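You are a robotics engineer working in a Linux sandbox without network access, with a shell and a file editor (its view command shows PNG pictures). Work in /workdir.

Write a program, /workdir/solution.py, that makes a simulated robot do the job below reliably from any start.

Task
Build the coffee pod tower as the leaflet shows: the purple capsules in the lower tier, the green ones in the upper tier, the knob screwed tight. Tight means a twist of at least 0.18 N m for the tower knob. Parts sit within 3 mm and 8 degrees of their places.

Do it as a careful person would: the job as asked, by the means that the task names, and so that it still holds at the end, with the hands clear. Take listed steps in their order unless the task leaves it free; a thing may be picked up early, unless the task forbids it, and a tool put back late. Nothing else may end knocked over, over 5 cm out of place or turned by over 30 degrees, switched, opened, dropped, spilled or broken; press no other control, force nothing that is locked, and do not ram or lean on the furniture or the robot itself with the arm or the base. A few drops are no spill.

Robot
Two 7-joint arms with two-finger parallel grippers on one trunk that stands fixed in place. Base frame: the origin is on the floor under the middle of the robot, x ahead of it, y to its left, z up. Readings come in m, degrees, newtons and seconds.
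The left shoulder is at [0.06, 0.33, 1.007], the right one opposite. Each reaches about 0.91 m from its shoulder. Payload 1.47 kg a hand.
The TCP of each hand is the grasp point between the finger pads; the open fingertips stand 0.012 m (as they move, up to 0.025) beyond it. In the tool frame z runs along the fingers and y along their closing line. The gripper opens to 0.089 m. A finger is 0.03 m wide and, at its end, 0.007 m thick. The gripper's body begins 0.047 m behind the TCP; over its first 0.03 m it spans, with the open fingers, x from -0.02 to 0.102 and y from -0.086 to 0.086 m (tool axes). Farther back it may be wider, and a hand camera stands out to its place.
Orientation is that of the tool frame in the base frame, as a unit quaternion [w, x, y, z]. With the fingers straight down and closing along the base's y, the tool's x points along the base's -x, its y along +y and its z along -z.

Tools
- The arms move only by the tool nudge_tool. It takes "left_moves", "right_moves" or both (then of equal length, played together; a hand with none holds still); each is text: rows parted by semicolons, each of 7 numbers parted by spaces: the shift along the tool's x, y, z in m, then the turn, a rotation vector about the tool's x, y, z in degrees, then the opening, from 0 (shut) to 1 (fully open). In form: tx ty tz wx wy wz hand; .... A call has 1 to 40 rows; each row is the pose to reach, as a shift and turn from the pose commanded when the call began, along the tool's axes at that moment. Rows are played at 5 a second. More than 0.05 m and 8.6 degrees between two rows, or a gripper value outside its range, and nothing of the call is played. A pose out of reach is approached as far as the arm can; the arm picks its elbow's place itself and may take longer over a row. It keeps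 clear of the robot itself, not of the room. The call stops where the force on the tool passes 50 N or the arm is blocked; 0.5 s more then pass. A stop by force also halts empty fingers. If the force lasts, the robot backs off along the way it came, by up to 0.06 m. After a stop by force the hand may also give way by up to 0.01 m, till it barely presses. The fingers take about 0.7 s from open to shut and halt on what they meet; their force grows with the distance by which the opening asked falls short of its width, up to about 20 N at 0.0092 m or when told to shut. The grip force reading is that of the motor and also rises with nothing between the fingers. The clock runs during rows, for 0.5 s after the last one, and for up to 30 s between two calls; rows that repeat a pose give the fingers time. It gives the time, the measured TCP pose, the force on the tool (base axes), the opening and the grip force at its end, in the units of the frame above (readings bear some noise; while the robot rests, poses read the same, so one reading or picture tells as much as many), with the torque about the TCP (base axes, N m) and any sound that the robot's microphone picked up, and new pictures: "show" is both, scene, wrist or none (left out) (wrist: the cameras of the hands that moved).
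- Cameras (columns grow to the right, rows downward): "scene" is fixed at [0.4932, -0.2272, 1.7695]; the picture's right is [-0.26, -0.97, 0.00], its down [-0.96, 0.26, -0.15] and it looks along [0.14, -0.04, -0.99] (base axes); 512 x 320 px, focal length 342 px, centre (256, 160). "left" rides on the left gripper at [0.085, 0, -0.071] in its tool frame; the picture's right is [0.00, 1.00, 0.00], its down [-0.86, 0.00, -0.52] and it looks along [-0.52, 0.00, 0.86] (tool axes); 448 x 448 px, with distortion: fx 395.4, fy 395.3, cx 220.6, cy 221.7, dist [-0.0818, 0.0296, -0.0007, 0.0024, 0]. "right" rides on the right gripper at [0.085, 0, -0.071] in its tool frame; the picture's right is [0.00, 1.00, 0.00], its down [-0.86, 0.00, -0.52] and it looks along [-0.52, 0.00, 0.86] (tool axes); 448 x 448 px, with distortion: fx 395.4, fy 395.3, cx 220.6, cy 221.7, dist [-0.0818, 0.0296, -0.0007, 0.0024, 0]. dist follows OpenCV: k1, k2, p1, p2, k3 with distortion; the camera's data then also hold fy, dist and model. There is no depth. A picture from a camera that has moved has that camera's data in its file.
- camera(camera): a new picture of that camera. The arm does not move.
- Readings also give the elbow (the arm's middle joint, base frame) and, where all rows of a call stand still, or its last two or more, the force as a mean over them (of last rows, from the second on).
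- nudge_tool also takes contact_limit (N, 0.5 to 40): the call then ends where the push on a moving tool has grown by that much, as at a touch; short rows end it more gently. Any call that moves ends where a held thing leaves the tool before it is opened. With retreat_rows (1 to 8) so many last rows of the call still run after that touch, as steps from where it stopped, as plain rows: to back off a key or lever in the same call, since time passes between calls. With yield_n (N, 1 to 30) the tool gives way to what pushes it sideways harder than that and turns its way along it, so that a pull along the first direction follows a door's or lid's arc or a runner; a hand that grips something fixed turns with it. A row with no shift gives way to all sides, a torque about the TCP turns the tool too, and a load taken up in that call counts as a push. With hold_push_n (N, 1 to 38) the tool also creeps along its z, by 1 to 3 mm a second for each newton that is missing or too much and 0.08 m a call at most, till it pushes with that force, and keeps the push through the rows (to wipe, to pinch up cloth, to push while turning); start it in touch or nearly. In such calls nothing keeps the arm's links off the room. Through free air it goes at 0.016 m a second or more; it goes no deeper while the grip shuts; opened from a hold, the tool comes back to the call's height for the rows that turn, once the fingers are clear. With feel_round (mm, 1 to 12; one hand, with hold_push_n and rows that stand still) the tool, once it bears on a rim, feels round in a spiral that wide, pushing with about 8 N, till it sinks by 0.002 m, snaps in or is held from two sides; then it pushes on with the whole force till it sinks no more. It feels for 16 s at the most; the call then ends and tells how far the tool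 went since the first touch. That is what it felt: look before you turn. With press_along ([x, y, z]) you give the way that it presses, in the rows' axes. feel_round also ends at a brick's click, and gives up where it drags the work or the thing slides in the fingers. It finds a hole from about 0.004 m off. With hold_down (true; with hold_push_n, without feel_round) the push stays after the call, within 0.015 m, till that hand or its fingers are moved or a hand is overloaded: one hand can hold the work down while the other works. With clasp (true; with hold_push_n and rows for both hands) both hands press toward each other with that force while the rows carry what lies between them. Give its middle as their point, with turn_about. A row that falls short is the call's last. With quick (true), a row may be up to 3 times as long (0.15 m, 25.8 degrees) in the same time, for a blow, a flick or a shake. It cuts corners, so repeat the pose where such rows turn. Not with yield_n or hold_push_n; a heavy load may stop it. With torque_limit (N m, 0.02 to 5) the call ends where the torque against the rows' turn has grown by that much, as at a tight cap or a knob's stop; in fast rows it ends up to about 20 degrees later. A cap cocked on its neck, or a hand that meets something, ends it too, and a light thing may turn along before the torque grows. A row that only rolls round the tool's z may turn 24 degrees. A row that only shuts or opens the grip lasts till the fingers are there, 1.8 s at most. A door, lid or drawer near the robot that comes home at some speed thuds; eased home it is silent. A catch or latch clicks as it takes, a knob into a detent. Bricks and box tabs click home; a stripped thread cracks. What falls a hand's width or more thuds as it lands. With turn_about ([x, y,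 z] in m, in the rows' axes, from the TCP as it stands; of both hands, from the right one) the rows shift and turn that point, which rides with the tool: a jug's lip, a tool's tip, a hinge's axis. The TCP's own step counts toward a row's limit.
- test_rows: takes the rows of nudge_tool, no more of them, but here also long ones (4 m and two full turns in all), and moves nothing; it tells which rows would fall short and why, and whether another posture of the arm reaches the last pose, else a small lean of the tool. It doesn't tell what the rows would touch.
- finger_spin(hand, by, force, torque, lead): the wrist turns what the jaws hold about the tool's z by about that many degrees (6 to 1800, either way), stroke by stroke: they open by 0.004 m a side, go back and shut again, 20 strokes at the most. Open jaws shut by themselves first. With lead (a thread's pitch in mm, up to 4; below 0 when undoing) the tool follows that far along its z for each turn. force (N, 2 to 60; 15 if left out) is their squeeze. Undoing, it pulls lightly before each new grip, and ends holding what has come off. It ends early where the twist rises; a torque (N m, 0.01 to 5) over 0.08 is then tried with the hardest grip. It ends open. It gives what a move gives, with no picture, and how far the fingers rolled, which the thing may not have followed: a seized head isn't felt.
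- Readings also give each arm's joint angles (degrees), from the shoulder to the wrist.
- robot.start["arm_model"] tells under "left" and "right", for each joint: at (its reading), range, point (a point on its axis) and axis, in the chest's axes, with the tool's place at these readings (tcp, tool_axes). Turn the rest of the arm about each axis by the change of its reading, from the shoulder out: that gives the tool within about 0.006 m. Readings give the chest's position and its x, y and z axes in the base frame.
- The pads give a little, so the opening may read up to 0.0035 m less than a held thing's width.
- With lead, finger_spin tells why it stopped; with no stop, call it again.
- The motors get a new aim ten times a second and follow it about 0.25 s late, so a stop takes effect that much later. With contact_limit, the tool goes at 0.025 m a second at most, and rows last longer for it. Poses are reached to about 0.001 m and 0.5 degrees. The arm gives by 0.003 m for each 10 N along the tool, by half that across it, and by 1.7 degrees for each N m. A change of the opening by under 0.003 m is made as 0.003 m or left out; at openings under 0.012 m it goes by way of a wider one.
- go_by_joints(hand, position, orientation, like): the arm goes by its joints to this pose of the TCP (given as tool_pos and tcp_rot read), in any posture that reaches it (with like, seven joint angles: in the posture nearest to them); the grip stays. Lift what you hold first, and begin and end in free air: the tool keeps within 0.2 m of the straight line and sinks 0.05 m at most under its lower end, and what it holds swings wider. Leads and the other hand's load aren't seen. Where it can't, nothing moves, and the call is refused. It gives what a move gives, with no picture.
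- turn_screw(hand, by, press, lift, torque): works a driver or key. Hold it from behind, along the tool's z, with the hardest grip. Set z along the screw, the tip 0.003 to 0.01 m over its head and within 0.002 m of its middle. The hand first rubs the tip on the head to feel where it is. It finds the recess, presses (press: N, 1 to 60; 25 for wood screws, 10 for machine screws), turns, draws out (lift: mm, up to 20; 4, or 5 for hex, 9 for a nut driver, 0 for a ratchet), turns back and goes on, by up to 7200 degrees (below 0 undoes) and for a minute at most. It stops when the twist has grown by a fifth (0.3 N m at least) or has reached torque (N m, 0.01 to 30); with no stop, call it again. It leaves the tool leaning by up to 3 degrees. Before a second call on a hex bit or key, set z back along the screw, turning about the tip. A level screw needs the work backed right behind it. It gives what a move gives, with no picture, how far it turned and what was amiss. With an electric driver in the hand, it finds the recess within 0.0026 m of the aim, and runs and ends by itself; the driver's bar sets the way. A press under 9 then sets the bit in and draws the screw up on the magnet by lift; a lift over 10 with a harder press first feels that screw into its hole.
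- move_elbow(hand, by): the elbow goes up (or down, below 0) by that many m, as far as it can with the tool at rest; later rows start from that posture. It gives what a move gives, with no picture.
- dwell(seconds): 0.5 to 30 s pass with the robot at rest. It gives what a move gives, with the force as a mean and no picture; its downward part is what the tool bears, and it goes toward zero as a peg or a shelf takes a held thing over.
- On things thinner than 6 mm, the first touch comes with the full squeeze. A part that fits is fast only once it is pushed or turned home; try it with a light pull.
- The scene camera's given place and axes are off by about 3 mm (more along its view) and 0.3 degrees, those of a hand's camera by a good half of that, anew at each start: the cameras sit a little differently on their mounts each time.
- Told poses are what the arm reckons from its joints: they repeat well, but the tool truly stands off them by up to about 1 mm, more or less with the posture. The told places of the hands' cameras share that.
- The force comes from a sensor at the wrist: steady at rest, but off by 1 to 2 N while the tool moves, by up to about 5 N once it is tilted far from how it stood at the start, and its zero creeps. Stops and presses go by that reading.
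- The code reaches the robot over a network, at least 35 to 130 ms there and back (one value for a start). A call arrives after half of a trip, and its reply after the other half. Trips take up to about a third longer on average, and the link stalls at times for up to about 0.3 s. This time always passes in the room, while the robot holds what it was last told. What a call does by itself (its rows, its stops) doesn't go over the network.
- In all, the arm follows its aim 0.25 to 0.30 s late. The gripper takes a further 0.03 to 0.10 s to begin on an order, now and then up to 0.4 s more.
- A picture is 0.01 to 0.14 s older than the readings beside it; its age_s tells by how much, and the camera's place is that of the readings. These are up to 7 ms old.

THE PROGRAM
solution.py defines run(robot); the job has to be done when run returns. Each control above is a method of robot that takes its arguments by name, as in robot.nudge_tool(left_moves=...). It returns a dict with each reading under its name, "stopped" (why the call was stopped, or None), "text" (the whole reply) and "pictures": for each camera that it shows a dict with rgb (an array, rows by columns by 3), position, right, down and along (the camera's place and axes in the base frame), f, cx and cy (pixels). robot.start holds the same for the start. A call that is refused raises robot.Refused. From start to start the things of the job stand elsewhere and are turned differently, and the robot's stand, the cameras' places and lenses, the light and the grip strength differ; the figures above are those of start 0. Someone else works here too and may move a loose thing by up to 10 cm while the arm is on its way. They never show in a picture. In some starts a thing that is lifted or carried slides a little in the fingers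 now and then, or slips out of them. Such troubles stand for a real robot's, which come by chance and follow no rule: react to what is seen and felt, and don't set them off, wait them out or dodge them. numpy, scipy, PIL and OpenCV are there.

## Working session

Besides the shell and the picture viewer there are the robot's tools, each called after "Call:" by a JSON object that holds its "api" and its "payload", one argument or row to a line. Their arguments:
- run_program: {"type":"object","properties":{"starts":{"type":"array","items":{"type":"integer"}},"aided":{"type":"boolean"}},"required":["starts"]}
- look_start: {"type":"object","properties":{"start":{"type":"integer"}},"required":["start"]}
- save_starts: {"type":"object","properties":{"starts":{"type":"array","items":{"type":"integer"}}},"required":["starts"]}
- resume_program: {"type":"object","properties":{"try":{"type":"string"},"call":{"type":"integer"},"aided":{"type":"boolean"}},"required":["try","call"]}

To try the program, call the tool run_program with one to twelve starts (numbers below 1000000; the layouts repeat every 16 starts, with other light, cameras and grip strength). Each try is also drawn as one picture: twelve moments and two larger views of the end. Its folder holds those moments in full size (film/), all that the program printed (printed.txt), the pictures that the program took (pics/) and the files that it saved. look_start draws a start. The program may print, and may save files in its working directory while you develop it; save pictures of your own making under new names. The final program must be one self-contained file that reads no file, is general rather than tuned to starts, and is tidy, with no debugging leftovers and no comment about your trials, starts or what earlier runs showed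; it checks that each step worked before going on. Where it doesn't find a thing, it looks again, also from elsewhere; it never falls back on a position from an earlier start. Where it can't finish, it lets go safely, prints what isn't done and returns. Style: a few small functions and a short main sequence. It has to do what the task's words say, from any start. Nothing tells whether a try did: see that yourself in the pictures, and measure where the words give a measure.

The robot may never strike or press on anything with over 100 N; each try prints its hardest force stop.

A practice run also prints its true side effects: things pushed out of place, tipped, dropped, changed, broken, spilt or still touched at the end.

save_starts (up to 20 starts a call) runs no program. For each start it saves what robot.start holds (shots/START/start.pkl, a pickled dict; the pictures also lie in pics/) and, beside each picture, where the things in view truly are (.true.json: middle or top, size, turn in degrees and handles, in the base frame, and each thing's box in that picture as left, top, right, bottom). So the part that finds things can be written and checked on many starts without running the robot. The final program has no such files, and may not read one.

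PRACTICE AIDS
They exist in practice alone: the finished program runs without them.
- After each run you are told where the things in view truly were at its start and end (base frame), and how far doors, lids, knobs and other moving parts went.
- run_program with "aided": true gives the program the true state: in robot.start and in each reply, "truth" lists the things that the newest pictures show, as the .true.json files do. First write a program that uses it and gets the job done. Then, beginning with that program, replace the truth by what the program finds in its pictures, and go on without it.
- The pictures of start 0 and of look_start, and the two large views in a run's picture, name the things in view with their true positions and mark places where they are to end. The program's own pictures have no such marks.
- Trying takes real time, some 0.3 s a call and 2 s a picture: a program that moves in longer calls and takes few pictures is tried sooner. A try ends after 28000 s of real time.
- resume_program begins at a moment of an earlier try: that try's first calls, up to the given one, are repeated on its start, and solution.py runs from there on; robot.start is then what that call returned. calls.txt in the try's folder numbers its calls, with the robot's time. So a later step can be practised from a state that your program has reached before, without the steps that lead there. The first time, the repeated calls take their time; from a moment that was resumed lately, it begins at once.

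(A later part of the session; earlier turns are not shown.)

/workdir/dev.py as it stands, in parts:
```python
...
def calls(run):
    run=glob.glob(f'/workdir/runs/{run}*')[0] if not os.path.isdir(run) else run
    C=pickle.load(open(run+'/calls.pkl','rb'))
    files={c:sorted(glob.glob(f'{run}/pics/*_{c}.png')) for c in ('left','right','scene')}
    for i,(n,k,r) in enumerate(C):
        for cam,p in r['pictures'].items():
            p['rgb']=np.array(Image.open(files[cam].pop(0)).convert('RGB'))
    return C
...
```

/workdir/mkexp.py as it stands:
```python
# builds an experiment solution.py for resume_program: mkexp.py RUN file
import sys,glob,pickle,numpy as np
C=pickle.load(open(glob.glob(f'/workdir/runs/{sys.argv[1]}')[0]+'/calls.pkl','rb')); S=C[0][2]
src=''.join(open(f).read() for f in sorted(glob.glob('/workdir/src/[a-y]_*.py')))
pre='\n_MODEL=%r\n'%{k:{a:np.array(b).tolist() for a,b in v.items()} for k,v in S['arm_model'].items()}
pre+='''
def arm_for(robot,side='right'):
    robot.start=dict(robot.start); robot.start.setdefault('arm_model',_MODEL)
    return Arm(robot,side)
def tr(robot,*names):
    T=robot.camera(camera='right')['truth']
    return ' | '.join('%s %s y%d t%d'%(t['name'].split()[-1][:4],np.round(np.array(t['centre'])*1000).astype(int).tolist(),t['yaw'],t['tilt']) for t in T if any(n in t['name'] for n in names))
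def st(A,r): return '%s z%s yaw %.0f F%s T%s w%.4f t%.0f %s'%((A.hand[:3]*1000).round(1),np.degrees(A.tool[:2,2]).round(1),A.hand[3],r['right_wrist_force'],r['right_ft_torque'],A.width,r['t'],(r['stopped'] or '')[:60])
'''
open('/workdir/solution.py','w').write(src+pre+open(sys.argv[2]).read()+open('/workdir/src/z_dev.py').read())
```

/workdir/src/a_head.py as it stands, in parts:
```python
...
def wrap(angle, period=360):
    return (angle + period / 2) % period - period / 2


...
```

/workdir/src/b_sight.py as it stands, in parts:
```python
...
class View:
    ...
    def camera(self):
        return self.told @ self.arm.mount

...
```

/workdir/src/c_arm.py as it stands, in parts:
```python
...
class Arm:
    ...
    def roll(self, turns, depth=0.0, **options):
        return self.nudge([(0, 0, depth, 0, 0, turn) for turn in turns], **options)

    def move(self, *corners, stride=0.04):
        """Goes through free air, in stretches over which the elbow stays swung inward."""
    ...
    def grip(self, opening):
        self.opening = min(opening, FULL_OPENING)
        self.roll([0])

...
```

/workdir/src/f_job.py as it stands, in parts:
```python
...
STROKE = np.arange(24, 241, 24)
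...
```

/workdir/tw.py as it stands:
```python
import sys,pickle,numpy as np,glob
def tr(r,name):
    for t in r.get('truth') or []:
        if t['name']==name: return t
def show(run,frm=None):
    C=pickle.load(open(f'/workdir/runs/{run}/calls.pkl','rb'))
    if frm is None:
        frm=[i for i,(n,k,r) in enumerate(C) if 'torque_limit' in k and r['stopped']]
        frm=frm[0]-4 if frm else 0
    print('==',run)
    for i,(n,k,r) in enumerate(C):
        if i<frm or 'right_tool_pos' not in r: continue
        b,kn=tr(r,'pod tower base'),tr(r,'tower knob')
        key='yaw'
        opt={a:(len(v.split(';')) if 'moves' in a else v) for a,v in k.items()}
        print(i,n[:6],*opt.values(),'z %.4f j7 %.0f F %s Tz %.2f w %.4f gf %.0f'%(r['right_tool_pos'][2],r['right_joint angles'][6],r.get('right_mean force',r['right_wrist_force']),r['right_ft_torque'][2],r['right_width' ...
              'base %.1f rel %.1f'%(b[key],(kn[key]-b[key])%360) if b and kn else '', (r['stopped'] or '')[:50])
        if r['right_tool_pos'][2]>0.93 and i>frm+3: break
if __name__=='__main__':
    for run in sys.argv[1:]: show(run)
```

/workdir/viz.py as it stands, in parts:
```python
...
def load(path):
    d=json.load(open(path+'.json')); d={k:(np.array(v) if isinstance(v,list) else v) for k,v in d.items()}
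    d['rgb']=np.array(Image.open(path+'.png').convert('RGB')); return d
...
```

```bash
cd /workdir; grep -n -A14 "STEP screw" runs/018_start3/log.txt | cut -c1-170; python3 - <<'E'
import pickle,numpy as np
C=pickle.load(open('/workdir/runs/018_start3/calls.pkl','rb'))
for i in range(250,296):
    n,k,r=C[i]
    if 'right_tool_pos' in r: print(i,n[:5],len(k.get('right_moves','').split(';')),r['right_tool_pos'],r['right_wrist_force'],[round(x) for x in r['right_joint angles']])
E
```

```text
368:STEP screw
369-#248 nudge 21 t 429.0 [0.6851, -0.1971, 0.9392] [-146, -40, 147, 71, 21, 75, -97] ey -0.232 F 0.4 w 0.0433 
370-#249 move_ right -0.018 t 430.2 [0.6852, -0.1967, 0.9396] [-138, -45, 131, 70, 33, 78, -102] ey -0.2048 F 0.4 w 0.0433 
371-#250 nudge 5 t 431.8 [0.7032, -0.1927, 0.9402] [-144, -48, 136, 62, 32, 81, -125] ey -0.2159 F 0.4 w 0.0433 
372-#251 nudge 10 3 t 434.5 [0.703, -0.193, 0.9017] [-142, -50, 136, 67, 33, 76, -126] ey -0.2079 F 0.6 w 0.0433 
373-#252 nudge 2 t 435.5 [0.7029, -0.1928, 0.9017] [-142, -49, 136, 67, 33, 76, -126] ey -0.2079 F 0.6 w 0.0433 
374-#253 nudge 1 t 436.6 [0.7032, -0.1928, 0.9018] [-142, -49, 136, 67, 33, 76, -126] ey -0.2081 F 0.6 w 0.0296 
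375-#254 nudge 11 0.08 t 439.8 [0.7021, -0.1905, 0.9013] [-132, -64, 106, 64, 60, 88, 105] ey -0.1651 F 1.6 w 0.0296 
376-#255 nudge 1 t 441.0 [0.7037, -0.1924, 0.9014] [-133, -64, 106, 64, 60, 88, 105] ey -0.1659 F 0.8 w 0.0441 
377-#256 nudge 10 t 443.7 [0.7037, -0.1922, 0.9016] [-143, -49, 136, 67, 33, 76, -126] ey -0.2089 F 0.8 w 0.0441 
378-#257 nudge 2 t 444.7 [0.7028, -0.1935, 0.9016] [-142, -49, 136, 68, 33, 75, -126] ey -0.2069 F 0.6 w 0.0441 
379-#258 nudge 1 t 445.9 [0.7035, -0.1928, 0.902] [-142, -49, 136, 68, 33, 75, -126] ey -0.2069 F 0.5 w 0.0296 
380-#259 nudge 11 0.08 t 450.0 [0.7043, -0.1914, 0.9034] [-132, -64, 105, 65, 60, 88, 105] ey -0.163 F 2.7 w 0.0296 
381-#260 nudge 1 t 451.9 [0.7044, -0.1909, 0.903] [-132, -64, 105, 65, 60, 88, 105] ey -0.163 F 0.6 w 0.0445 
382-#261 nudge 10 t 454.6 [0.7032, -0.1941, 0.9006] [-142, -50, 134, 67, 34, 76, -126] ey -0.2049 F 0.9 w 0.0445 
250 nudge 5 [0.7032, -0.1927, 0.9402] [0.2, -0.3, 0.4] [-144, -48, 136, 62, 32, 81, -125]
251 nudge 10 [0.703, -0.193, 0.9017] [0.2, -0.3, 0.6] [-142, -50, 136, 67, 33, 76, -126]
252 nudge 2 [0.7029, -0.1928, 0.9017] [-0.1, -0.4, 0.6] [-142, -49, 136, 67, 33, 76, -126]
253 nudge 1 [0.7032, -0.1928, 0.9018] [0.9, -0.4, 0.6] [-142, -49, 136, 67, 33, 76, -126]
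254 nudge 11 [0.7021, -0.1905, 0.9013] [-2.5, 1.1, 1.6] [-132, -64, 106, 64, 60, 88, 105]
255 nudge 1 [0.7037, -0.1924, 0.9014] [0.4, -0.2, 0.8] [-133, -64, 106, 64, 60, 88, 105]
256 nudge 10 [0.7037, -0.1922, 0.9016] [0.2, -0.3, 0.8] [-143, -49, 136, 67, 33, 76, -126]
257 nudge 2 [0.7028, -0.1935, 0.9016] [0.3, -0.3, 0.6] [-142, -49, 136, 68, 33, 75, -126]
258 nudge 1 [0.7035, -0.1928, 0.902] [2.9, 0.6, 0.5] [-142, -49, 136, 68, 33, 75, -126]
259 nudge 11 [0.7043, -0.1914, 0.9034] [3.2, 2.5, 2.7] [-132, -64, 105, 65, 60, 88, 105]
260 nudge 1 [0.7044, -0.1909, 0.903] [0.2, -0.3, 0.6] [-132, -64, 105, 65, 60, 88, 105]
261 nudge 10 [0.7032, -0.1941, 0.9006] [1.2, -0.8, 0.9] [-142, -50, 134, 67, 34, 76, -126]
262 nudge 2 [0.7028, -0.1924, 0.9028] [0.5, -0.4, 0.7] [-142, -50, 134, 67, 34, 76, -126]
263 nudge 1 [0.7044, -0.1911, 0.9045] [3.0, 1.1, 2.5] [-141, -50, 134, 67, 34, 76, -126]
264 nudge 11 [0.7022, -0.1943, 0.904] [-3.6, -1.8, 4.2] [-132, -64, 105, 65, 61, 88, 105]
265 nudge 1 [0.7012, -0.1957, 0.9029] [0.4, -0.3, 0.5] [-132, -64, 105, 66, 61, 88, 104]
266 nudge 10 [0.703, -0.1928, 0.9013] [0.4, -0.3, 0.6] [-141, -50, 134, 68, 34, 76, -127]
267 nudge 2 [0.7031, -0.1929, 0.9026] [0.4, -0.4, 0.5] [-141, -50, 134, 67, 34, 76, -126]
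268 nudge 1 [0.7022, -0.1944, 0.9035] [-2.9, -2.2, 2.7] [-141, -50, 134, 67, 34, 76, -126]
269 nudge 11 [0.7029, -0.1954, 0.9014] [-0.3, -3.4, 0.9] [-132, -66, 103, 64, 62, 90, 105]
270 nudge 1 [0.7032, -0.1927, 0.9013] [0.3, -0.5, 0.4] [-132, -66, 104, 64, 62, 90, 105]
271 nudge 10 [0.7028, -0.1931, 0.9019] [0.4, -0.6, 0.5] [-140, -51, 132, 67, 36, 77, -127]
272 nudge 2 [0.7033, -0.1925, 0.9014] [0.6, -0.5, 0.5] [-141, -51, 132, 66, 36, 77, -127]
273 nudge 1 [0.7027, -0.1933, 0.9018] [-2.1, -1.5, 1.0] [-140, -51, 132, 67, 36, 77, -127]
274 nudge 11 [0.7025, -0.1951, 0.9011] [-2.1, -3.9, 2.2] [-132, -66, 104, 65, 62, 89, 105]
275 nudge 1 [0.7016, -0.1962, 0.9007] [0.5, -0.3, 0.8] [-132, -66, 103, 65, 62, 89, 105]
276 nudge 10 [0.7032, -0.1923, 0.9007] [0.3, -0.6, 0.6] [-140, -52, 130, 66, 38, 78, -128]
277 nudge 2 [0.703, -0.1936, 0.9017] [0.5, -0.3, 0.7] [-140, -51, 130, 67, 38, 77, -128]
278 nudge 1 [0.7023, -0.1941, 0.9018] [-2.4, -1.3, 1.2] [-140, -51, 130, 67, 38, 77, -128]
279 nudge 11 [0.7028, -0.1927, 0.9009] [-2.1, -0.6, 0.5] [-132, -66, 103, 65, 63, 89, 105]
280 nudge 1 [0.7033, -0.1937, 0.9011] [0.6, -0.6, 0.5] [-132, -66, 103, 65, 63, 89, 104]
281 nudge 10 [0.703, -0.1938, 0.9007] [0.1, -0.8, 0.8] [-140, -51, 131, 68, 37, 76, -128]
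282 nudge 2 [0.7029, -0.1924, 0.9025] [0.3, -0.5, 0.4] [-140, -51, 131, 66, 37, 78, -127]
283 nudge 1 [0.7029, -0.1926, 0.9027] [0.1, -1.1, 1.1] [-140, -51, 131, 66, 37, 78, -127]
284 nudge 11 [0.7031, -0.1922, 0.9016] [-2.2, 0.4, 1.3] [-132, -66, 102, 64, 63, 90, 105]
285 nudge 1 [0.7033, -0.1931, 0.9021] [0.3, -0.7, 0.6] [-132, -66, 102, 64, 63, 90, 105]
286 nudge 10 [0.7034, -0.1927, 0.9022] [0.2, -0.5, 0.7] [-140, -52, 131, 66, 37, 78, -127]
287 nudge 2 [0.7031, -0.1928, 0.9018] [0.5, -0.8, 0.7] [-140, -52, 131, 66, 37, 78, -127]
288 nudge 1 [0.7032, -0.1926, 0.9014] [0.9, -0.3, 0.7] [-140, -52, 131, 66, 37, 78, -127]
289 nudge 11 [0.704, -0.1917, 0.9006] [2.4, 1.0, 0.8] [-132, -66, 102, 64, 64, 90, 105]
290 nudge 1 [0.7026, -0.1936, 0.9005] [0.5, -0.6, 0.7] [-132, -66, 102, 65, 64, 90, 104]
291 nudge 10 [0.703, -0.1931, 0.9004] [0.1, -0.5, 0.9] [-140, -51, 130, 67, 38, 77, -128]
292 nudge 2 [0.7029, -0.1928, 0.9023] [0.6, -0.7, 0.5] [-140, -52, 130, 66, 38, 78, -128]
293 nudge 1 [0.7033, -0.1924, 0.9025] [3.0, 0.0, 0.7] [-140, -52, 130, 66, 38, 78, -127]
294 nudge 11 [0.7032, -0.1939, 0.9019] [0.7, -0.4, 0.9] [-133, -62, 109, 65, 57, 86, 29]
295 nudge 1 [0.7032, -0.1938, 0.9018] [0.6, -0.5, 0.4] [-133, -62, 109, 65, 57, 86, 29]
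```

```bash
cd /workdir; python3 - <<'E'
import pickle,numpy as np
from tw import tr
for run in ('013_start5','013_start9','013_start7'):
    C=pickle.load(open(f'/workdir/runs/{run}/calls.pkl','rb')); print(run)
    idx=[i for i,c in enumerate(C) if c[0]=='finger_spin']
    for i in [idx[0]-1]+idx[:9]:
        n,k,r=C[i]; b=tr(r,'pod tower base')
        if 'right_tool_pos' in r: print(i,n[:5],{a:v for a,v in k.items() if 'moves' not in a and a!='hand'},r['t'],r['right_tool_pos'],[round(x) for x in r['right_joint angles']],b and b['yaw'])
E
```

```text
013_start5
274 nudge {'contact_limit': 3} 467.2 [0.5429, -0.2046, 0.9043] [-96, -35, 100, 114, 38, 64, 24] -103.0
275 finge {'by': 720, 'lead': 3, 'torque': 0.25} 518.4 [0.5371, -0.2049, 0.9064] [-94, -32, 100, 116, 36, 63, 27] -157.0
277 finge {'by': 720, 'lead': 3, 'torque': 0.25} 561.9 [0.5342, -0.1986, 0.9016] [-97, -25, 106, 117, 29, 59, 1] 17.0
280 finge {'by': 720, 'lead': 3, 'torque': 0.25} 585.3 [0.5539, -0.2051, 0.9019] [-100, -32, 105, 113, 36, 62, -5] -38.0
282 finge {'by': 720, 'lead': 3, 'torque': 0.25} 646.4 [0.5435, -0.2039, 0.9085] [-99, -26, 106, 115, 29, 60, 0] 90.0
285 finge {'by': 720, 'lead': 3, 'torque': 0.25} 651.5 [0.5437, -0.2066, 0.9042] [-96, -40, 97, 113, 43, 68, 21] 90.0
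287 finge {'by': 720, 'lead': 3, 'torque': 0.25} 655.0 [0.5434, -0.204, 0.9036] [-95, -40, 97, 114, 44, 68, 21] 90.0
013_start9
229 nudge {'contact_limit': 3} 406.1 [0.6421, -0.1845, 0.9045] [-120, -49, 112, 86, 46, 76, -69] -92.0
230 finge {'by': 720, 'lead': 3, 'torque': 0.25} 447.1 [0.6425, -0.1819, 0.902] [-117, -63, 97, 83, 62, 88, 104] -94.0
235 finge {'by': 720, 'lead': 3, 'torque': 0.25} 496.9 [0.6422, -0.1824, 0.902] [-116, -62, 98, 85, 62, 86, 104] -94.0
240 finge {'by': 720, 'lead': 3, 'torque': 0.25} 545.8 [0.6426, -0.1794, 0.9014] [-116, -62, 98, 85, 62, 86, 104] -98.0
245 finge {'by': 720, 'lead': 3, 'torque': 0.25} 595.6 [0.6423, -0.1811, 0.9023] [-120, -47, 115, 87, 44, 74, -62] -118.0
013_start7
329 nudge {'contact_limit': 3} 556.8 [0.6238, -0.289, 0.9032] [-124, -40, 114, 98, 39, 68, -7] 93.0
330 finge {'by': 720, 'lead': 3, 'torque': 0.25} 607.9 [0.6234, -0.289, 0.9007] [-122, -43, 110, 98, 43, 69, -9] 91.0
332 finge {'by': 720, 'lead': 3, 'torque': 0.25} 659.2 [0.624, -0.289, 0.9017] [-123, -44, 110, 97, 44, 71, -10] 91.0
334 finge {'by': 720, 'lead': 3, 'torque': 0.25} 710.5 [0.6245, -0.2845, 0.9014] [-122, -44, 110, 96, 43, 72, -8] 86.0
336 finge {'by': 720, 'lead': 3, 'torque': 0.25} 784.7 [0.6258, -0.2844, 0.9013] [-122, -47, 107, 96, 47, 73, 0] -32.0
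```

```bash
cd /workdir; cat > x1.py <<'E'
def tt(r):
    T={t['name']:t for t in r['truth']}; b,k=T['pod tower base'],T['tower knob']
    return b['yaw'],(k['yaw']-b['yaw'])%360,b['centre'][:2],k['centre'][2]
def run(robot):
    A=arm_for(robot); robot.camera(camera='right'); A.opening=0.044
    last=[None]
    orig=A.read
    def rd(r): last[0]=r; return orig(r)
    A.read=rd
    start=np.array([0.703,-0.193,0.9015,A.hand[3],0]); end=start-(0,0,0,240,0)
    def stroke(sign,step,depth,sq=0.012,**k):
        S=np.arange(step,241,step)*sign
        A.move(start if sign>0 else end)
        A.grip(0.030-sq); b0=tt(last[0]); t0=last[0]['t']
        stopped=A.roll([0,*S],depth,**k); r=last[0]; b1=tt(r)
        A.grip(0.044)
        return '%+d/%d F%.1f,%.1f z%.1f%s'%(wrap(b1[0]-b0[0]),(b0[1]-b1[1])*sign%360,np.hypot(*r['right_wrist_force'][:2]),r['right_wrist_force'][2],r['right_tool_pos'][2]*1000-900,' STOP' if stopped else '')
    for _ in range(3): stroke(1,24,0.0008); A.roll(-STROKE)
    for name,step,depth,k in [('base',24,0.0004,{}),('push4',24,0,dict(hold_push_n=4)),('yield',24,0.0008,dict(yield_n=1)),('y+p',24,0,dict(yield_n=1,hold_push_n=3)),('slow',8,0.0004,{}),('soft',24,0.0004,dict(sq=0.0035))]:
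        out=[]
        try:
            for _ in range(3):
                out+=[stroke(1,step,depth,**k),stroke(-1,step,depth,**k)]
        except Exception as e: out.append(str(e)[:200])
        print(name,'; '.join(out),tt(last[0])[2:])
E
python3 mkexp.py 018_start3 x1.py
```

```text
(no output)
```

Call:
{"api": "resume_program", "payload": {
  "try": "018_start3",
  "call": 252,
  "aided": true
}}

```text
start 3: the program ran to its end; ended at 760 s after 194 calls; force stops 0; side effects: none; picture: runs/020_start3/film.png
truly, at the start (base frame, m): pod tower base middle [0.705, -0.193, 0.799], turned -87.0 degrees; pod tier middle [0.712, -0.027, 0.755], turned -95.0 degrees; purple coffee capsule middle [0.514, 0.076, 0.762], turned -22.0 degrees; purple coffee capsule middle [0.439, -0.123, 0.762], turned -26.0 degrees; purple coffee capsule middle [0.566, -0.094, 0.762], turned 64.0 degrees; purple coffee capsule middle [0.399, -0.316, 0.762], turned -40.0 degrees; pod tier middle [0.689, -0.373, 0.755], turned -91.0 degrees; green coffee capsule middle [0.432, -0.43, 0.762], turned 40.0 degrees; green coffee capsule middle [0.416, 0.055, 0.762], turned -56.0 degrees; green coffee capsule middle [0.544, -0.182, 0.762], turned -154.0 degrees; green coffee capsule middle [0.44, -0.032, 0.762], turned -64.0 degrees; spacer sleeve middle [0.537, -0.422, 0.756], turned 73.0 degrees; tower knob middle [0.486, -0.345, 0.755], turned 37.0 degrees; label middle [0.611, 0.165, 0.815], turned -90.0 degrees; label feeder middle [0.646, 0.165, 0.777], turned -90.0 degrees; mailer right inner wall middle [0.553, 0.282, 0.741], turned to 0.0 degrees (shut 90.0, open 0.0)
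truly, at the end (base frame, m): pod tower base middle [0.738, -0.219, 0.798], turned -76.0 degrees; pod tier middle [0.738, -0.219, 0.769], turned -75.0 degrees; purple coffee capsule middle [0.712, -0.264, 0.779], turned 50.0 degrees; purple coffee capsule middle [0.693, -0.193, 0.779], turned -15.0 degrees; purple coffee capsule middle [0.765, -0.175, 0.779], turned 74.0 degrees; purple coffee capsule middle [0.783, -0.245, 0.779], turned 56.0 degrees; pod tier middle [0.738, -0.22, 0.831], turned -76.0 degrees; green coffee capsule middle [0.706, -0.267, 0.847], turned 41.0 degrees; green coffee capsule middle [0.778, -0.249, 0.847], turned -18.0 degrees; green coffee capsule middle [0.76, -0.177, 0.847], turned -139.0 degrees; green coffee capsule middle [0.693, -0.194, 0.841], turned -11.0 degrees; spacer sleeve middle [0.738, -0.219, 0.8], turned 105.0 degrees; tower knob middle [0.738, -0.219, 0.871], turned 26.0 degrees; pod tower leaflet middle [0.954, -0.203, 0.873], turned -78.0 degrees; mailer right front ear middle [0.453, 0.365, 0.741], turned to -0.0 degrees (shut 90.0, open 0.0); mailer front wall middle [0.452, 0.495, 0.741], turned to 0.0 degrees (shut 90.0, open 0.0)
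truly, parts that move: mailer right inner wall turns from 90 (shut) to 0 (open) degrees: 0 at the start, 0 to 0 on the way, 0 at the end; mailer right front ear turns from 90 (shut) to 0 (open) degrees: -0 at the start, -0 to -0 on the way, -0 at the end; mailer front wall turns from 90 (shut) to 0 (open) degrees: 0 at the start, 0 to 0 on the way, 0 at the end; mailer right outer wall turns from 90 (shut) to 0 (open) degrees: 0 at the start, 0 to 0 on the way, 0 at the end
base -6/234 F3.7,0.2 z0.7; +2/238 F4.8,2.1 z2.8; -43/195 F3.1,1.5 z1.0; +75/162 F4.6,1.9 z2.5; +3/297 F3.6,1.9 z1.6; +15/307 F0.7,0.7 z1.4 ([0.721, -0.225], 0.872)
push4 +0/340 F1.4,3.3 z-11.1; +0/228 F0.3,2.4 z-11.2; +0/323 F2.4,2.3 z-11.8; +0/299 F0.3,3.3 z-11.5; +0/0 F1.4,3.9 z-13.0; -1/298 F1.0,1.7 z-11.7 ([0.733, -0.221], 0.871)
yield +0/0 F0.9,0.6 z0.9; +0/0 F1.0,0.4 z1.5; +0/0 F1.3,0.3 z0.2; +0/0 F0.9,0.8 z0.9; +0/0 F1.2,0.7 z1.6; +0/0 F1.0,0.9 z1.9 ([0.735, -0.22], 0.871)
y+p +0/0 F0.8,0.7 z-8.8; +0/0 F1.2,1.1 z-11.0; +0/0 F1.1,0.4 z-7.6; +0/0 F0.8,0.8 z-7.2; +0/0 F1.1,0.7 z-10.3; +0/0 F1.1,0.7 z-9.8 ([0.736, -0.221], 0.871)
slow +0/0 F0.9,1.0 z0.7; +0/0 F0.8,0.7 z1.4; +0/0 F1.1,0.7 z-0.1; +0/0 F0.7,0.6 z2.1; +0/0 F1.0,0.9 z1.8; +0/0 F0.7,0.5 z1.8 ([0.737, -0.22], 0.871)
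soft +0/359 F1.0,0.6 z0.9; +0/356 F0.6,0.8 z1.4; +0/0 F1.1,0.6 z0.8; -1/328 F1.0,0.9 z1.7; +0/0 F1.0,0.7 z1.4; +0/344 F0.5,0.7 z1.3 ([0.738, -0.219], 0.871)
```

```bash
cd /workdir; python3 - <<'E'
import pickle,numpy as np
from tw import tr
C=pickle.load(open('/workdir/runs/020_start3/calls.pkl','rb'))
for i in range(1,50):
    n,k,r=C[i]; b=tr(r,'pod tower base'); kn=tr(r,'tower knob')
    if 'right_tool_pos' in r: print(i,n[:5],len(k.get('right_moves','').split(';')),r['t'],r['right_tool_pos'],r['right_wrist_force'],[round(x) for x in r['right_joint angles']],r['right_width'],b['centre'][:2],b['yaw'],b['tilt'],kn['centre'])
E
```

```text
2 nudge 2 436.7 [0.7034, -0.1933, 0.9017] [0.4, -0.6, 1.0] [-142, -50, 136, 67, 33, 76, -126] 0.0433 [0.704, -0.194] -89.0 0 [0.704, -0.194, 0.874]
3 nudge 1 437.8 [0.7036, -0.193, 0.9018] [1.0, 0.0, 0.8] [-142, -50, 136, 66, 33, 76, -126] 0.0296 [0.704, -0.194] -89.0 0 [0.704, -0.194, 0.874]
4 nudge 11 440.6 [0.7024, -0.1944, 0.9017] [-2.8, -2.5, 3.3] [-133, -64, 106, 64, 59, 88, 106] 0.0296 [0.702, -0.194] -94.0 1 [0.703, -0.194, 0.874]
5 nudge 1 442.7 [0.7015, -0.1945, 0.9016] [0.3, -0.3, 0.5] [-132, -64, 106, 65, 59, 88, 106] 0.0441 [0.701, -0.194] -94.0 0 [0.701, -0.194, 0.874]
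6 nudge 10 445.4 [0.7035, -0.1941, 0.9011] [0.0, 0.2, 0.3] [-142, -50, 136, 67, 33, 76, -126] 0.0441 [0.701, -0.194] -94.0 0 [0.701, -0.194, 0.874]
7 nudge 2 446.4 [0.703, -0.1918, 0.9011] [0.3, -0.1, 0.5] [-142, -49, 136, 67, 33, 76, -126] 0.0441 [0.701, -0.194] -94.0 0 [0.701, -0.194, 0.874]
8 nudge 1 447.7 [0.7022, -0.1928, 0.9013] [-2.7, -1.7, 1.7] [-142, -49, 136, 67, 33, 76, -126] 0.0296 [0.702, -0.194] -94.0 1 [0.702, -0.194, 0.874]
9 nudge 11 450.5 [0.7027, -0.1914, 0.9002] [-2.1, 1.1, 0.6] [-132, -64, 105, 65, 61, 88, 105] 0.0296 [0.703, -0.191] -99.0 0 [0.703, -0.191, 0.873]
10 nudge 1 451.5 [0.703, -0.1917, 0.9007] [0.5, -0.2, 0.7] [-132, -64, 105, 65, 61, 88, 105] 0.0445 [0.703, -0.191] -99.0 0 [0.703, -0.191, 0.873]
11 nudge 10 454.2 [0.7029, -0.1913, 0.9006] [0.3, -0.4, 0.4] [-141, -50, 134, 67, 35, 76, -127] 0.0445 [0.703, -0.191] -99.0 0 [0.703, -0.191, 0.873]
12 nudge 2 455.2 [0.7033, -0.1931, 0.9018] [0.2, -0.4, 0.5] [-141, -50, 134, 67, 35, 76, -126] 0.0445 [0.703, -0.191] -99.0 0 [0.703, -0.191, 0.873]
13 nudge 1 456.4 [0.704, -0.1929, 0.9019] [2.3, 0.5, 0.9] [-142, -50, 134, 67, 35, 76, -126] 0.03 [0.703, -0.191] -99.0 0 [0.703, -0.191, 0.873]
14 nudge 11 459.3 [0.7043, -0.191, 0.9024] [3.0, 2.6, 2.4] [-132, -65, 104, 65, 62, 88, 105] 0.03 [0.705, -0.192] -103.0 1 [0.703, -0.193, 0.873]
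15 nudge 1 461.2 [0.7042, -0.1907, 0.9019] [0.4, -0.4, 0.4] [-132, -65, 104, 65, 62, 88, 105] 0.0437 [0.706, -0.191] -103.0 0 [0.706, -0.191, 0.872]
16 nudge 10 463.9 [0.7032, -0.1933, 0.9013] [0.3, -0.1, 0.6] [-141, -50, 133, 67, 35, 77, -127] 0.0437 [0.706, -0.191] -103.0 0 [0.706, -0.191, 0.872]
17 nudge 2 464.9 [0.7032, -0.1932, 0.9012] [0.2, -0.3, 0.8] [-141, -50, 133, 67, 36, 77, -127] 0.0437 [0.706, -0.191] -103.0 0 [0.706, -0.191, 0.872]
18 nudge 1 465.9 [0.7042, -0.1924, 0.9021] [2.9, 0.7, 1.0] [-141, -50, 133, 66, 36, 77, -127] 0.0296 [0.705, -0.192] -103.0 1 [0.704, -0.192, 0.873]
19 nudge 11 468.8 [0.7031, -0.1937, 0.9007] [0.9, -3.6, 0.2] [-132, -66, 103, 65, 63, 89, 104] 0.0296 [0.703, -0.195] -109.0 0 [0.703, -0.194, 0.871]
20 nudge 1 469.8 [0.7031, -0.1929, 0.9003] [0.5, -0.6, 0.6] [-132, -66, 103, 64, 63, 90, 104] 0.0433 [0.703, -0.195] -109.0 0 [0.703, -0.195, 0.871]
21 move_ 1 471.1 [0.703, -0.1931, 0.9003] [0.4, -0.5, 1.0] [-138, -54, 126, 66, 42, 79, 111] 0.0433 [0.703, -0.195] -109.0 0 [0.703, -0.195, 0.871]
22 nudge 2 472.1 [0.703, -0.1931, 0.9013] [0.3, -0.5, 0.5] [-138, -54, 126, 66, 42, 79, 111] 0.0433 [0.703, -0.195] -109.0 0 [0.703, -0.195, 0.871]
23 nudge 1 473.1 [0.7034, -0.1936, 0.9014] [2.6, -1.4, 0.5] [-138, -53, 126, 67, 42, 79, 110] 0.0296 [0.703, -0.195] -109.0 0 [0.703, -0.195, 0.871]
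24 nudge 11 476.0 [0.7038, -0.1951, 0.9028] [3.8, -2.9, 2.1] [-148, -46, 146, 68, 24, 73, -122] 0.0296 [0.704, -0.195] -107.0 1 [0.703, -0.194, 0.873]
25 nudge 1 477.9 [0.7037, -0.1953, 0.9023] [0.5, -0.5, 0.7] [-148, -46, 146, 68, 24, 73, -123] 0.0433 [0.704, -0.195] -107.0 0 [0.704, -0.195, 0.872]
26 move_ 1 479.0 [0.7039, -0.1954, 0.9024] [0.5, -0.4, 0.6] [-143, -48, 138, 67, 31, 75, -125] 0.0437 [0.704, -0.195] -107.0 0 [0.704, -0.195, 0.872]
27 nudge 2 480.1 [0.7014, -0.1903, 0.8998] [0.6, -0.6, 0.6] [-143, -48, 138, 68, 31, 75, -125] 0.0437 [0.704, -0.195] -107.0 0 [0.704, -0.195, 0.872]
28 nudge 1 481.1 [0.7013, -0.1905, 0.9001] [-0.5, -1.0, 0.8] [-143, -48, 138, 68, 31, 75, -125] 0.0296 [0.704, -0.195] -107.0 0 [0.704, -0.195, 0.872]
29 nudge 11 483.9 [0.7024, -0.187, 0.901] [0.1, 3.1, 1.5] [-132, -64, 105, 65, 61, 88, 105] 0.0296 [0.705, -0.179] -150.0 2 [0.705, -0.182, 0.873]
30 nudge 1 485.0 [0.702, -0.1904, 0.9003] [0.3, -0.1, 0.4] [-132, -64, 105, 66, 61, 88, 104] 0.0445 [0.704, -0.177] -150.0 0 [0.704, -0.177, 0.871]
31 move_ 1 486.2 [0.7021, -0.1903, 0.9003] [0.4, -0.6, 0.6] [-137, -54, 125, 67, 42, 79, 110] 0.0445 [0.704, -0.177] -150.0 0 [0.704, -0.177, 0.871]
32 nudge 2 487.2 [0.7028, -0.1934, 0.9014] [0.3, -0.6, 0.3] [-138, -54, 125, 66, 42, 80, 110] 0.0445 [0.704, -0.177] -150.0 0 [0.704, -0.177, 0.871]
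33 nudge 1 488.6 [0.702, -0.1916, 0.9022] [-2.9, 1.2, 3.0] [-138, -54, 125, 66, 42, 80, 110] 0.0296 [0.706, -0.178] -150.0 2 [0.708, -0.179, 0.873]
34 nudge 11 491.4 [0.7044, -0.1973, 0.9025] [1.8, -4.2, 1.9] [-147, -46, 144, 68, 26, 73, -123] 0.0293 [0.713, -0.212] -75.0 2 [0.712, -0.21, 0.874]
35 nudge 1 493.5 [0.705, -0.1989, 0.902] [0.1, -0.5, 0.5] [-147, -46, 144, 68, 26, 73, -123] 0.0445 [0.713, -0.214] -75.0 0 [0.713, -0.214, 0.872]
36 move_ 1 494.5 [0.705, -0.1993, 0.9017] [0.4, -0.4, 0.6] [-143, -50, 136, 67, 33, 76, -126] 0.0445 [0.713, -0.214] -75.0 0 [0.713, -0.214, 0.872]
37 nudge 2 495.6 [0.7004, -0.1873, 0.9007] [0.2, -0.4, 0.3] [-141, -49, 136, 68, 33, 76, -126] 0.0445 [0.713, -0.214] -75.0 0 [0.713, -0.214, 0.872]
38 nudge 1 496.8 [0.7004, -0.1873, 0.9007] [0.1, -0.5, 0.5] [-141, -49, 136, 68, 33, 76, -126] 0.0182 [0.713, -0.214] -75.0 0 [0.713, -0.214, 0.872]
39 nudge 11 499.7 [0.7014, -0.1852, 0.9016] [2.8, 2.3, 1.9] [-131, -65, 104, 65, 62, 88, 105] 0.0182 [0.708, -0.216] -72.0 4 [0.705, -0.219, 0.875]
40 nudge 1 500.7 [0.7, -0.1844, 0.9004] [-0.3, 2.2, 0.7] [-131, -65, 104, 65, 62, 89, 105] 0.0433 [0.711, -0.218] -73.0 5 [0.712, -0.223, 0.876]
41 move_ 1 502.0 [0.7006, -0.1858, 0.9003] [0.6, 2.6, 1.2] [-137, -53, 126, 67, 41, 78, 111] 0.0433 [0.712, -0.218] -74.0 5 [0.712, -0.224, 0.876]
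42 nudge 2 503.0 [0.7035, -0.1929, 0.9023] [1.1, 2.4, 1.6] [-138, -53, 126, 66, 41, 79, 110] 0.0433 [0.713, -0.221] -75.0 8 [0.714, -0.231, 0.878]
43 nudge 1 504.2 [0.704, -0.1931, 0.9021] [1.8, 2.1, 1.3] [-138, -53, 126, 66, 41, 79, 111] 0.0182 [0.709, -0.219] -75.0 7 [0.704, -0.226, 0.878]
44 nudge 11 507.1 [0.7032, -0.1943, 0.9014] [0.5, -0.5, 0.7] [-148, -46, 146, 68, 24, 73, -122] 0.0182 [0.721, -0.225] -60.0 0 [0.721, -0.225, 0.872]
45 nudge 1 508.1 [0.7032, -0.194, 0.9014] [0.3, -0.6, 0.9] [-148, -46, 146, 68, 24, 73, -122] 0.0445 [0.721, -0.225] -60.0 0 [0.721, -0.225, 0.872]
46 move_ 1 509.2 [0.7033, -0.1941, 0.9015] [0.3, -0.5, 0.8] [-143, -49, 137, 67, 32, 75, -126] 0.0445 [0.721, -0.225] -60.0 0 [0.721, -0.225, 0.872]
47 nudge 2 510.2 [0.7029, -0.193, 0.9014] [0.5, -0.8, 0.8] [-143, -49, 137, 66, 32, 76, -125] 0.0445 [0.721, -0.225] -60.0 0 [0.721, -0.225, 0.872]
48 nudge 1 511.5 [0.7029, -0.193, 0.9014] [0.6, -0.9, 0.5] [-143, -49, 137, 66, 32, 76, -125] 0.0182 [0.721, -0.225] -60.0 0 [0.721, -0.225, 0.872]
49 nudge 11 514.7 [0.7026, -0.1928, 0.8889] [-1.1, -0.9, 3.3] [-131, -66, 104, 66, 63, 88, 104] 0.0182 [0.721, -0.225] -60.0 0 [0.721, -0.225, 0.872]
```

```bash
cd /workdir; cat > x1.py <<'E'
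def tt(r):
    T={t['name']:t for t in r['truth']}; b,k=T['pod tower base'],T['tower knob']
    return b['yaw'],(k['yaw']-b['yaw'])%360,np.array(b['centre'][:2]),k['centre'][2],b['tilt']
def run(robot):
    A=arm_for(robot); robot.camera(camera='right'); A.opening=0.044
    last=[None]
    orig=A.read
    def rd(r): last[0]=r; return orig(r)
    A.read=rd; A.roll([0]); yaw=A.hand[3]
    def centre(off=(0,0)):
        for _ in range(2): A.move(np.array([*(tt(last[0])[2]+off),0.9015,yaw,0]))
    def stroke(step=24,depth=0.0004,total=240,gy=False,**k):
        S=np.arange(step,total+1,step); b0=tt(last[0])
        A.opening=0.018
        if gy: A.roll([0]*6,yield_n=1)
        else: A.roll([0])
        assert A.grips
        stopped=A.roll([0,*S],depth,**k); r=last[0]; b1=tt(r); p=np.array(r['right_tool_pos'])
        A.grip(0.044); A.roll(-S[::24//step] if step<24 and 0 else -np.arange(24,total+1,24),-depth)
        e=(A.hand[:2]-tt(last[0])[2])*1000
        return '%+d t%d r%d F%.1f z%.0f e%.1f%s'%(wrap(b1[0]-b0[0]),b1[4],(b0[1]-b1[1])%360,np.hypot(*r['right_wrist_force'][:2]),A.hand[2]*1000-900,np.hypot(*e),' STOP' if stopped else '')
    def up(n):
        for _ in range(n):
            centre(); A.roll(STROKE); A.grip(0.018); A.roll(-np.arange(8,241,8),-0.0003); A.grip(0.044); A.roll([1]); A.roll([-1])
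    centre(); stroke(); centre(); stroke()
    for name,k in [('plain',{}),('yield',dict(gy=True,yield_n=1,depth=0.0008)),('push4',dict(hold_push_n=4,depth=0)),('y+p',dict(gy=True,yield_n=1,hold_push_n=3,depth=0)),('slowy',dict(step=8,gy=True,yield_n=1,depth=0.0008))]:
        out=[]
        try:
            centre((0.001,0.001)); t0=last[0]['t']
            for _ in range(5): out.append(stroke(**k))
            out.append('%.0fs'%(last[0]['t']-t0))
            up(5)
        except Exception as e: out.append(repr(e)[:200])
        print(name,'; '.join(out),tt(last[0])[2:])
E
python3 mkexp.py 018_start3 x1.py
```

```text
(no output)
```

Call:
{"api": "resume_program", "payload": {
  "try": "018_start3",
  "call": 252,
  "aided": true
}}

```text
start 3: the program ran to its end; ended at 1096 s after 330 calls; force stops 0; side effects: none; picture: runs/021_start3/film.png
truly, at the start (base frame, m): pod tower base middle [0.705, -0.193, 0.799], turned -87.0 degrees; pod tier middle [0.712, -0.027, 0.755], turned -95.0 degrees; purple coffee capsule middle [0.514, 0.076, 0.762], turned -22.0 degrees; purple coffee capsule middle [0.439, -0.123, 0.762], turned -26.0 degrees; purple coffee capsule middle [0.566, -0.094, 0.762], turned 64.0 degrees; purple coffee capsule middle [0.399, -0.316, 0.762], turned -40.0 degrees; pod tier middle [0.689, -0.373, 0.755], turned -91.0 degrees; green coffee capsule middle [0.432, -0.43, 0.762], turned 40.0 degrees; green coffee capsule middle [0.416, 0.055, 0.762], turned -56.0 degrees; green coffee capsule middle [0.544, -0.182, 0.762], turned -154.0 degrees; green coffee capsule middle [0.44, -0.032, 0.762], turned -64.0 degrees; spacer sleeve middle [0.537, -0.422, 0.756], turned 73.0 degrees; tower knob middle [0.486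, -0.345, 0.755], turned 37.0 degrees; label middle [0.611, 0.165, 0.815], turned -90.0 degrees; label feeder middle [0.646, 0.165, 0.777], turned -90.0 degrees; mailer right inner wall middle [0.553, 0.282, 0.741], turned to 0.0 degrees (shut 90.0, open 0.0)
truly, at the end (base frame, m): pod tower base middle [0.709, -0.185, 0.798], turned -109.0 degrees; pod tier middle [0.709, -0.185, 0.769], turned -108.0 degrees; purple coffee capsule middle [0.664, -0.208, 0.779], turned 15.0 degrees; purple coffee capsule middle [0.687, -0.138, 0.779], turned -55.0 degrees; purple coffee capsule middle [0.755, -0.162, 0.779], turned 34.0 degrees; purple coffee capsule middle [0.732, -0.231, 0.779], turned 15.0 degrees; pod tier middle [0.709, -0.185, 0.831], turned -109.0 degrees; green coffee capsule middle [0.663, -0.207, 0.841], turned 7.0 degrees; green coffee capsule middle [0.733, -0.231, 0.841], turned -38.0 degrees; green coffee capsule middle [0.757, -0.161, 0.841], turned 176.0 degrees; green coffee capsule middle [0.687, -0.137, 0.841], turned -81.0 degrees; spacer sleeve middle [0.709, -0.185, 0.8], turned 74.0 degrees; tower knob middle [0.709, -0.185, 0.873], turned 171.0 degrees; pod tower leaflet middle [0.954, -0.203, 0.873], turned -78.0 degrees; mailer right front ear middle [0.453, 0.365, 0.741], turned to -0.0 degrees (shut 90.0, open 0.0); mailer front wall middle [0.452, 0.495, 0.741], turned to 0.0 degrees (shut 90.0, open 0.0)
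truly, parts that move: mailer right inner wall turns from 90 (shut) to 0 (open) degrees: 0 at the start, 0 to 0 on the way, 0 at the end; mailer right front ear turns from 90 (shut) to 0 (open) degrees: -0 at the start, -0 to -0 on the way, -0 at the end; mailer front wall turns from 90 (shut) to 0 (open) degrees: 0 at the start, 0 to 0 on the way, 0 at the end
plain -2 t0 r238 F1.2 z1 e0.4; +0 t0 r240 F2.3 z2 e0.3; -2 t0 r238 F0.7 z1 e0.8; +0 t0 r240 F3.4 z2 e1.4; -1 t0 r238 F3.4 z1 e1.8; 40s (array([ 0.704, -0.191]), 0.873, 0)
yield -5 t1 r235 F2.0 z3 e4.0; -11 t1 r229 F3.8 z4 e6.9; +2 t1 r243 F3.2 z5 e1.9; -9 t1 r230 F1.6 z7 e5.0; -5 t2 r235 F3.6 z9 e3.8; 47s (array([ 0.703, -0.188]), 0.873, 0)
push4 -1 t0 r239 F3.2 z-1 e1.4; -2 t0 r237 F2.8 z-4 e1.4; +0 t0 r241 F3.5 z-6 e2.0; +0 t0 r240 F3.6 z-7 e1.5; -1 t0 r238 F4.1 z-9 e1.4; 42s (array([ 0.706, -0.186]), 0.873, 0)
y+p +0 t0 r239 F1.4 z0 e1.0; +0 t0 r240 F1.5 z-1 e0.9; +0 t0 r240 F1.0 z-4 e0.6; +0 t0 r240 F2.1 z-5 e0.7; -1 t0 r238 F2.9 z-6 e1.5; 46s (array([ 0.706, -0.187]), 0.873, 0)
slowy -3 t0 r237 F2.4 z2 e2.9; +0 t0 r240 F0.8 z3 e0.7; -2 t0 r238 F0.5 z4 e0.4; -1 t0 r239 F0.4 z5 e0.5; +0 t0 r240 F0.8 z5 e0.3; 63s (array([ 0.709, -0.185]), 0.873, 0)
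```

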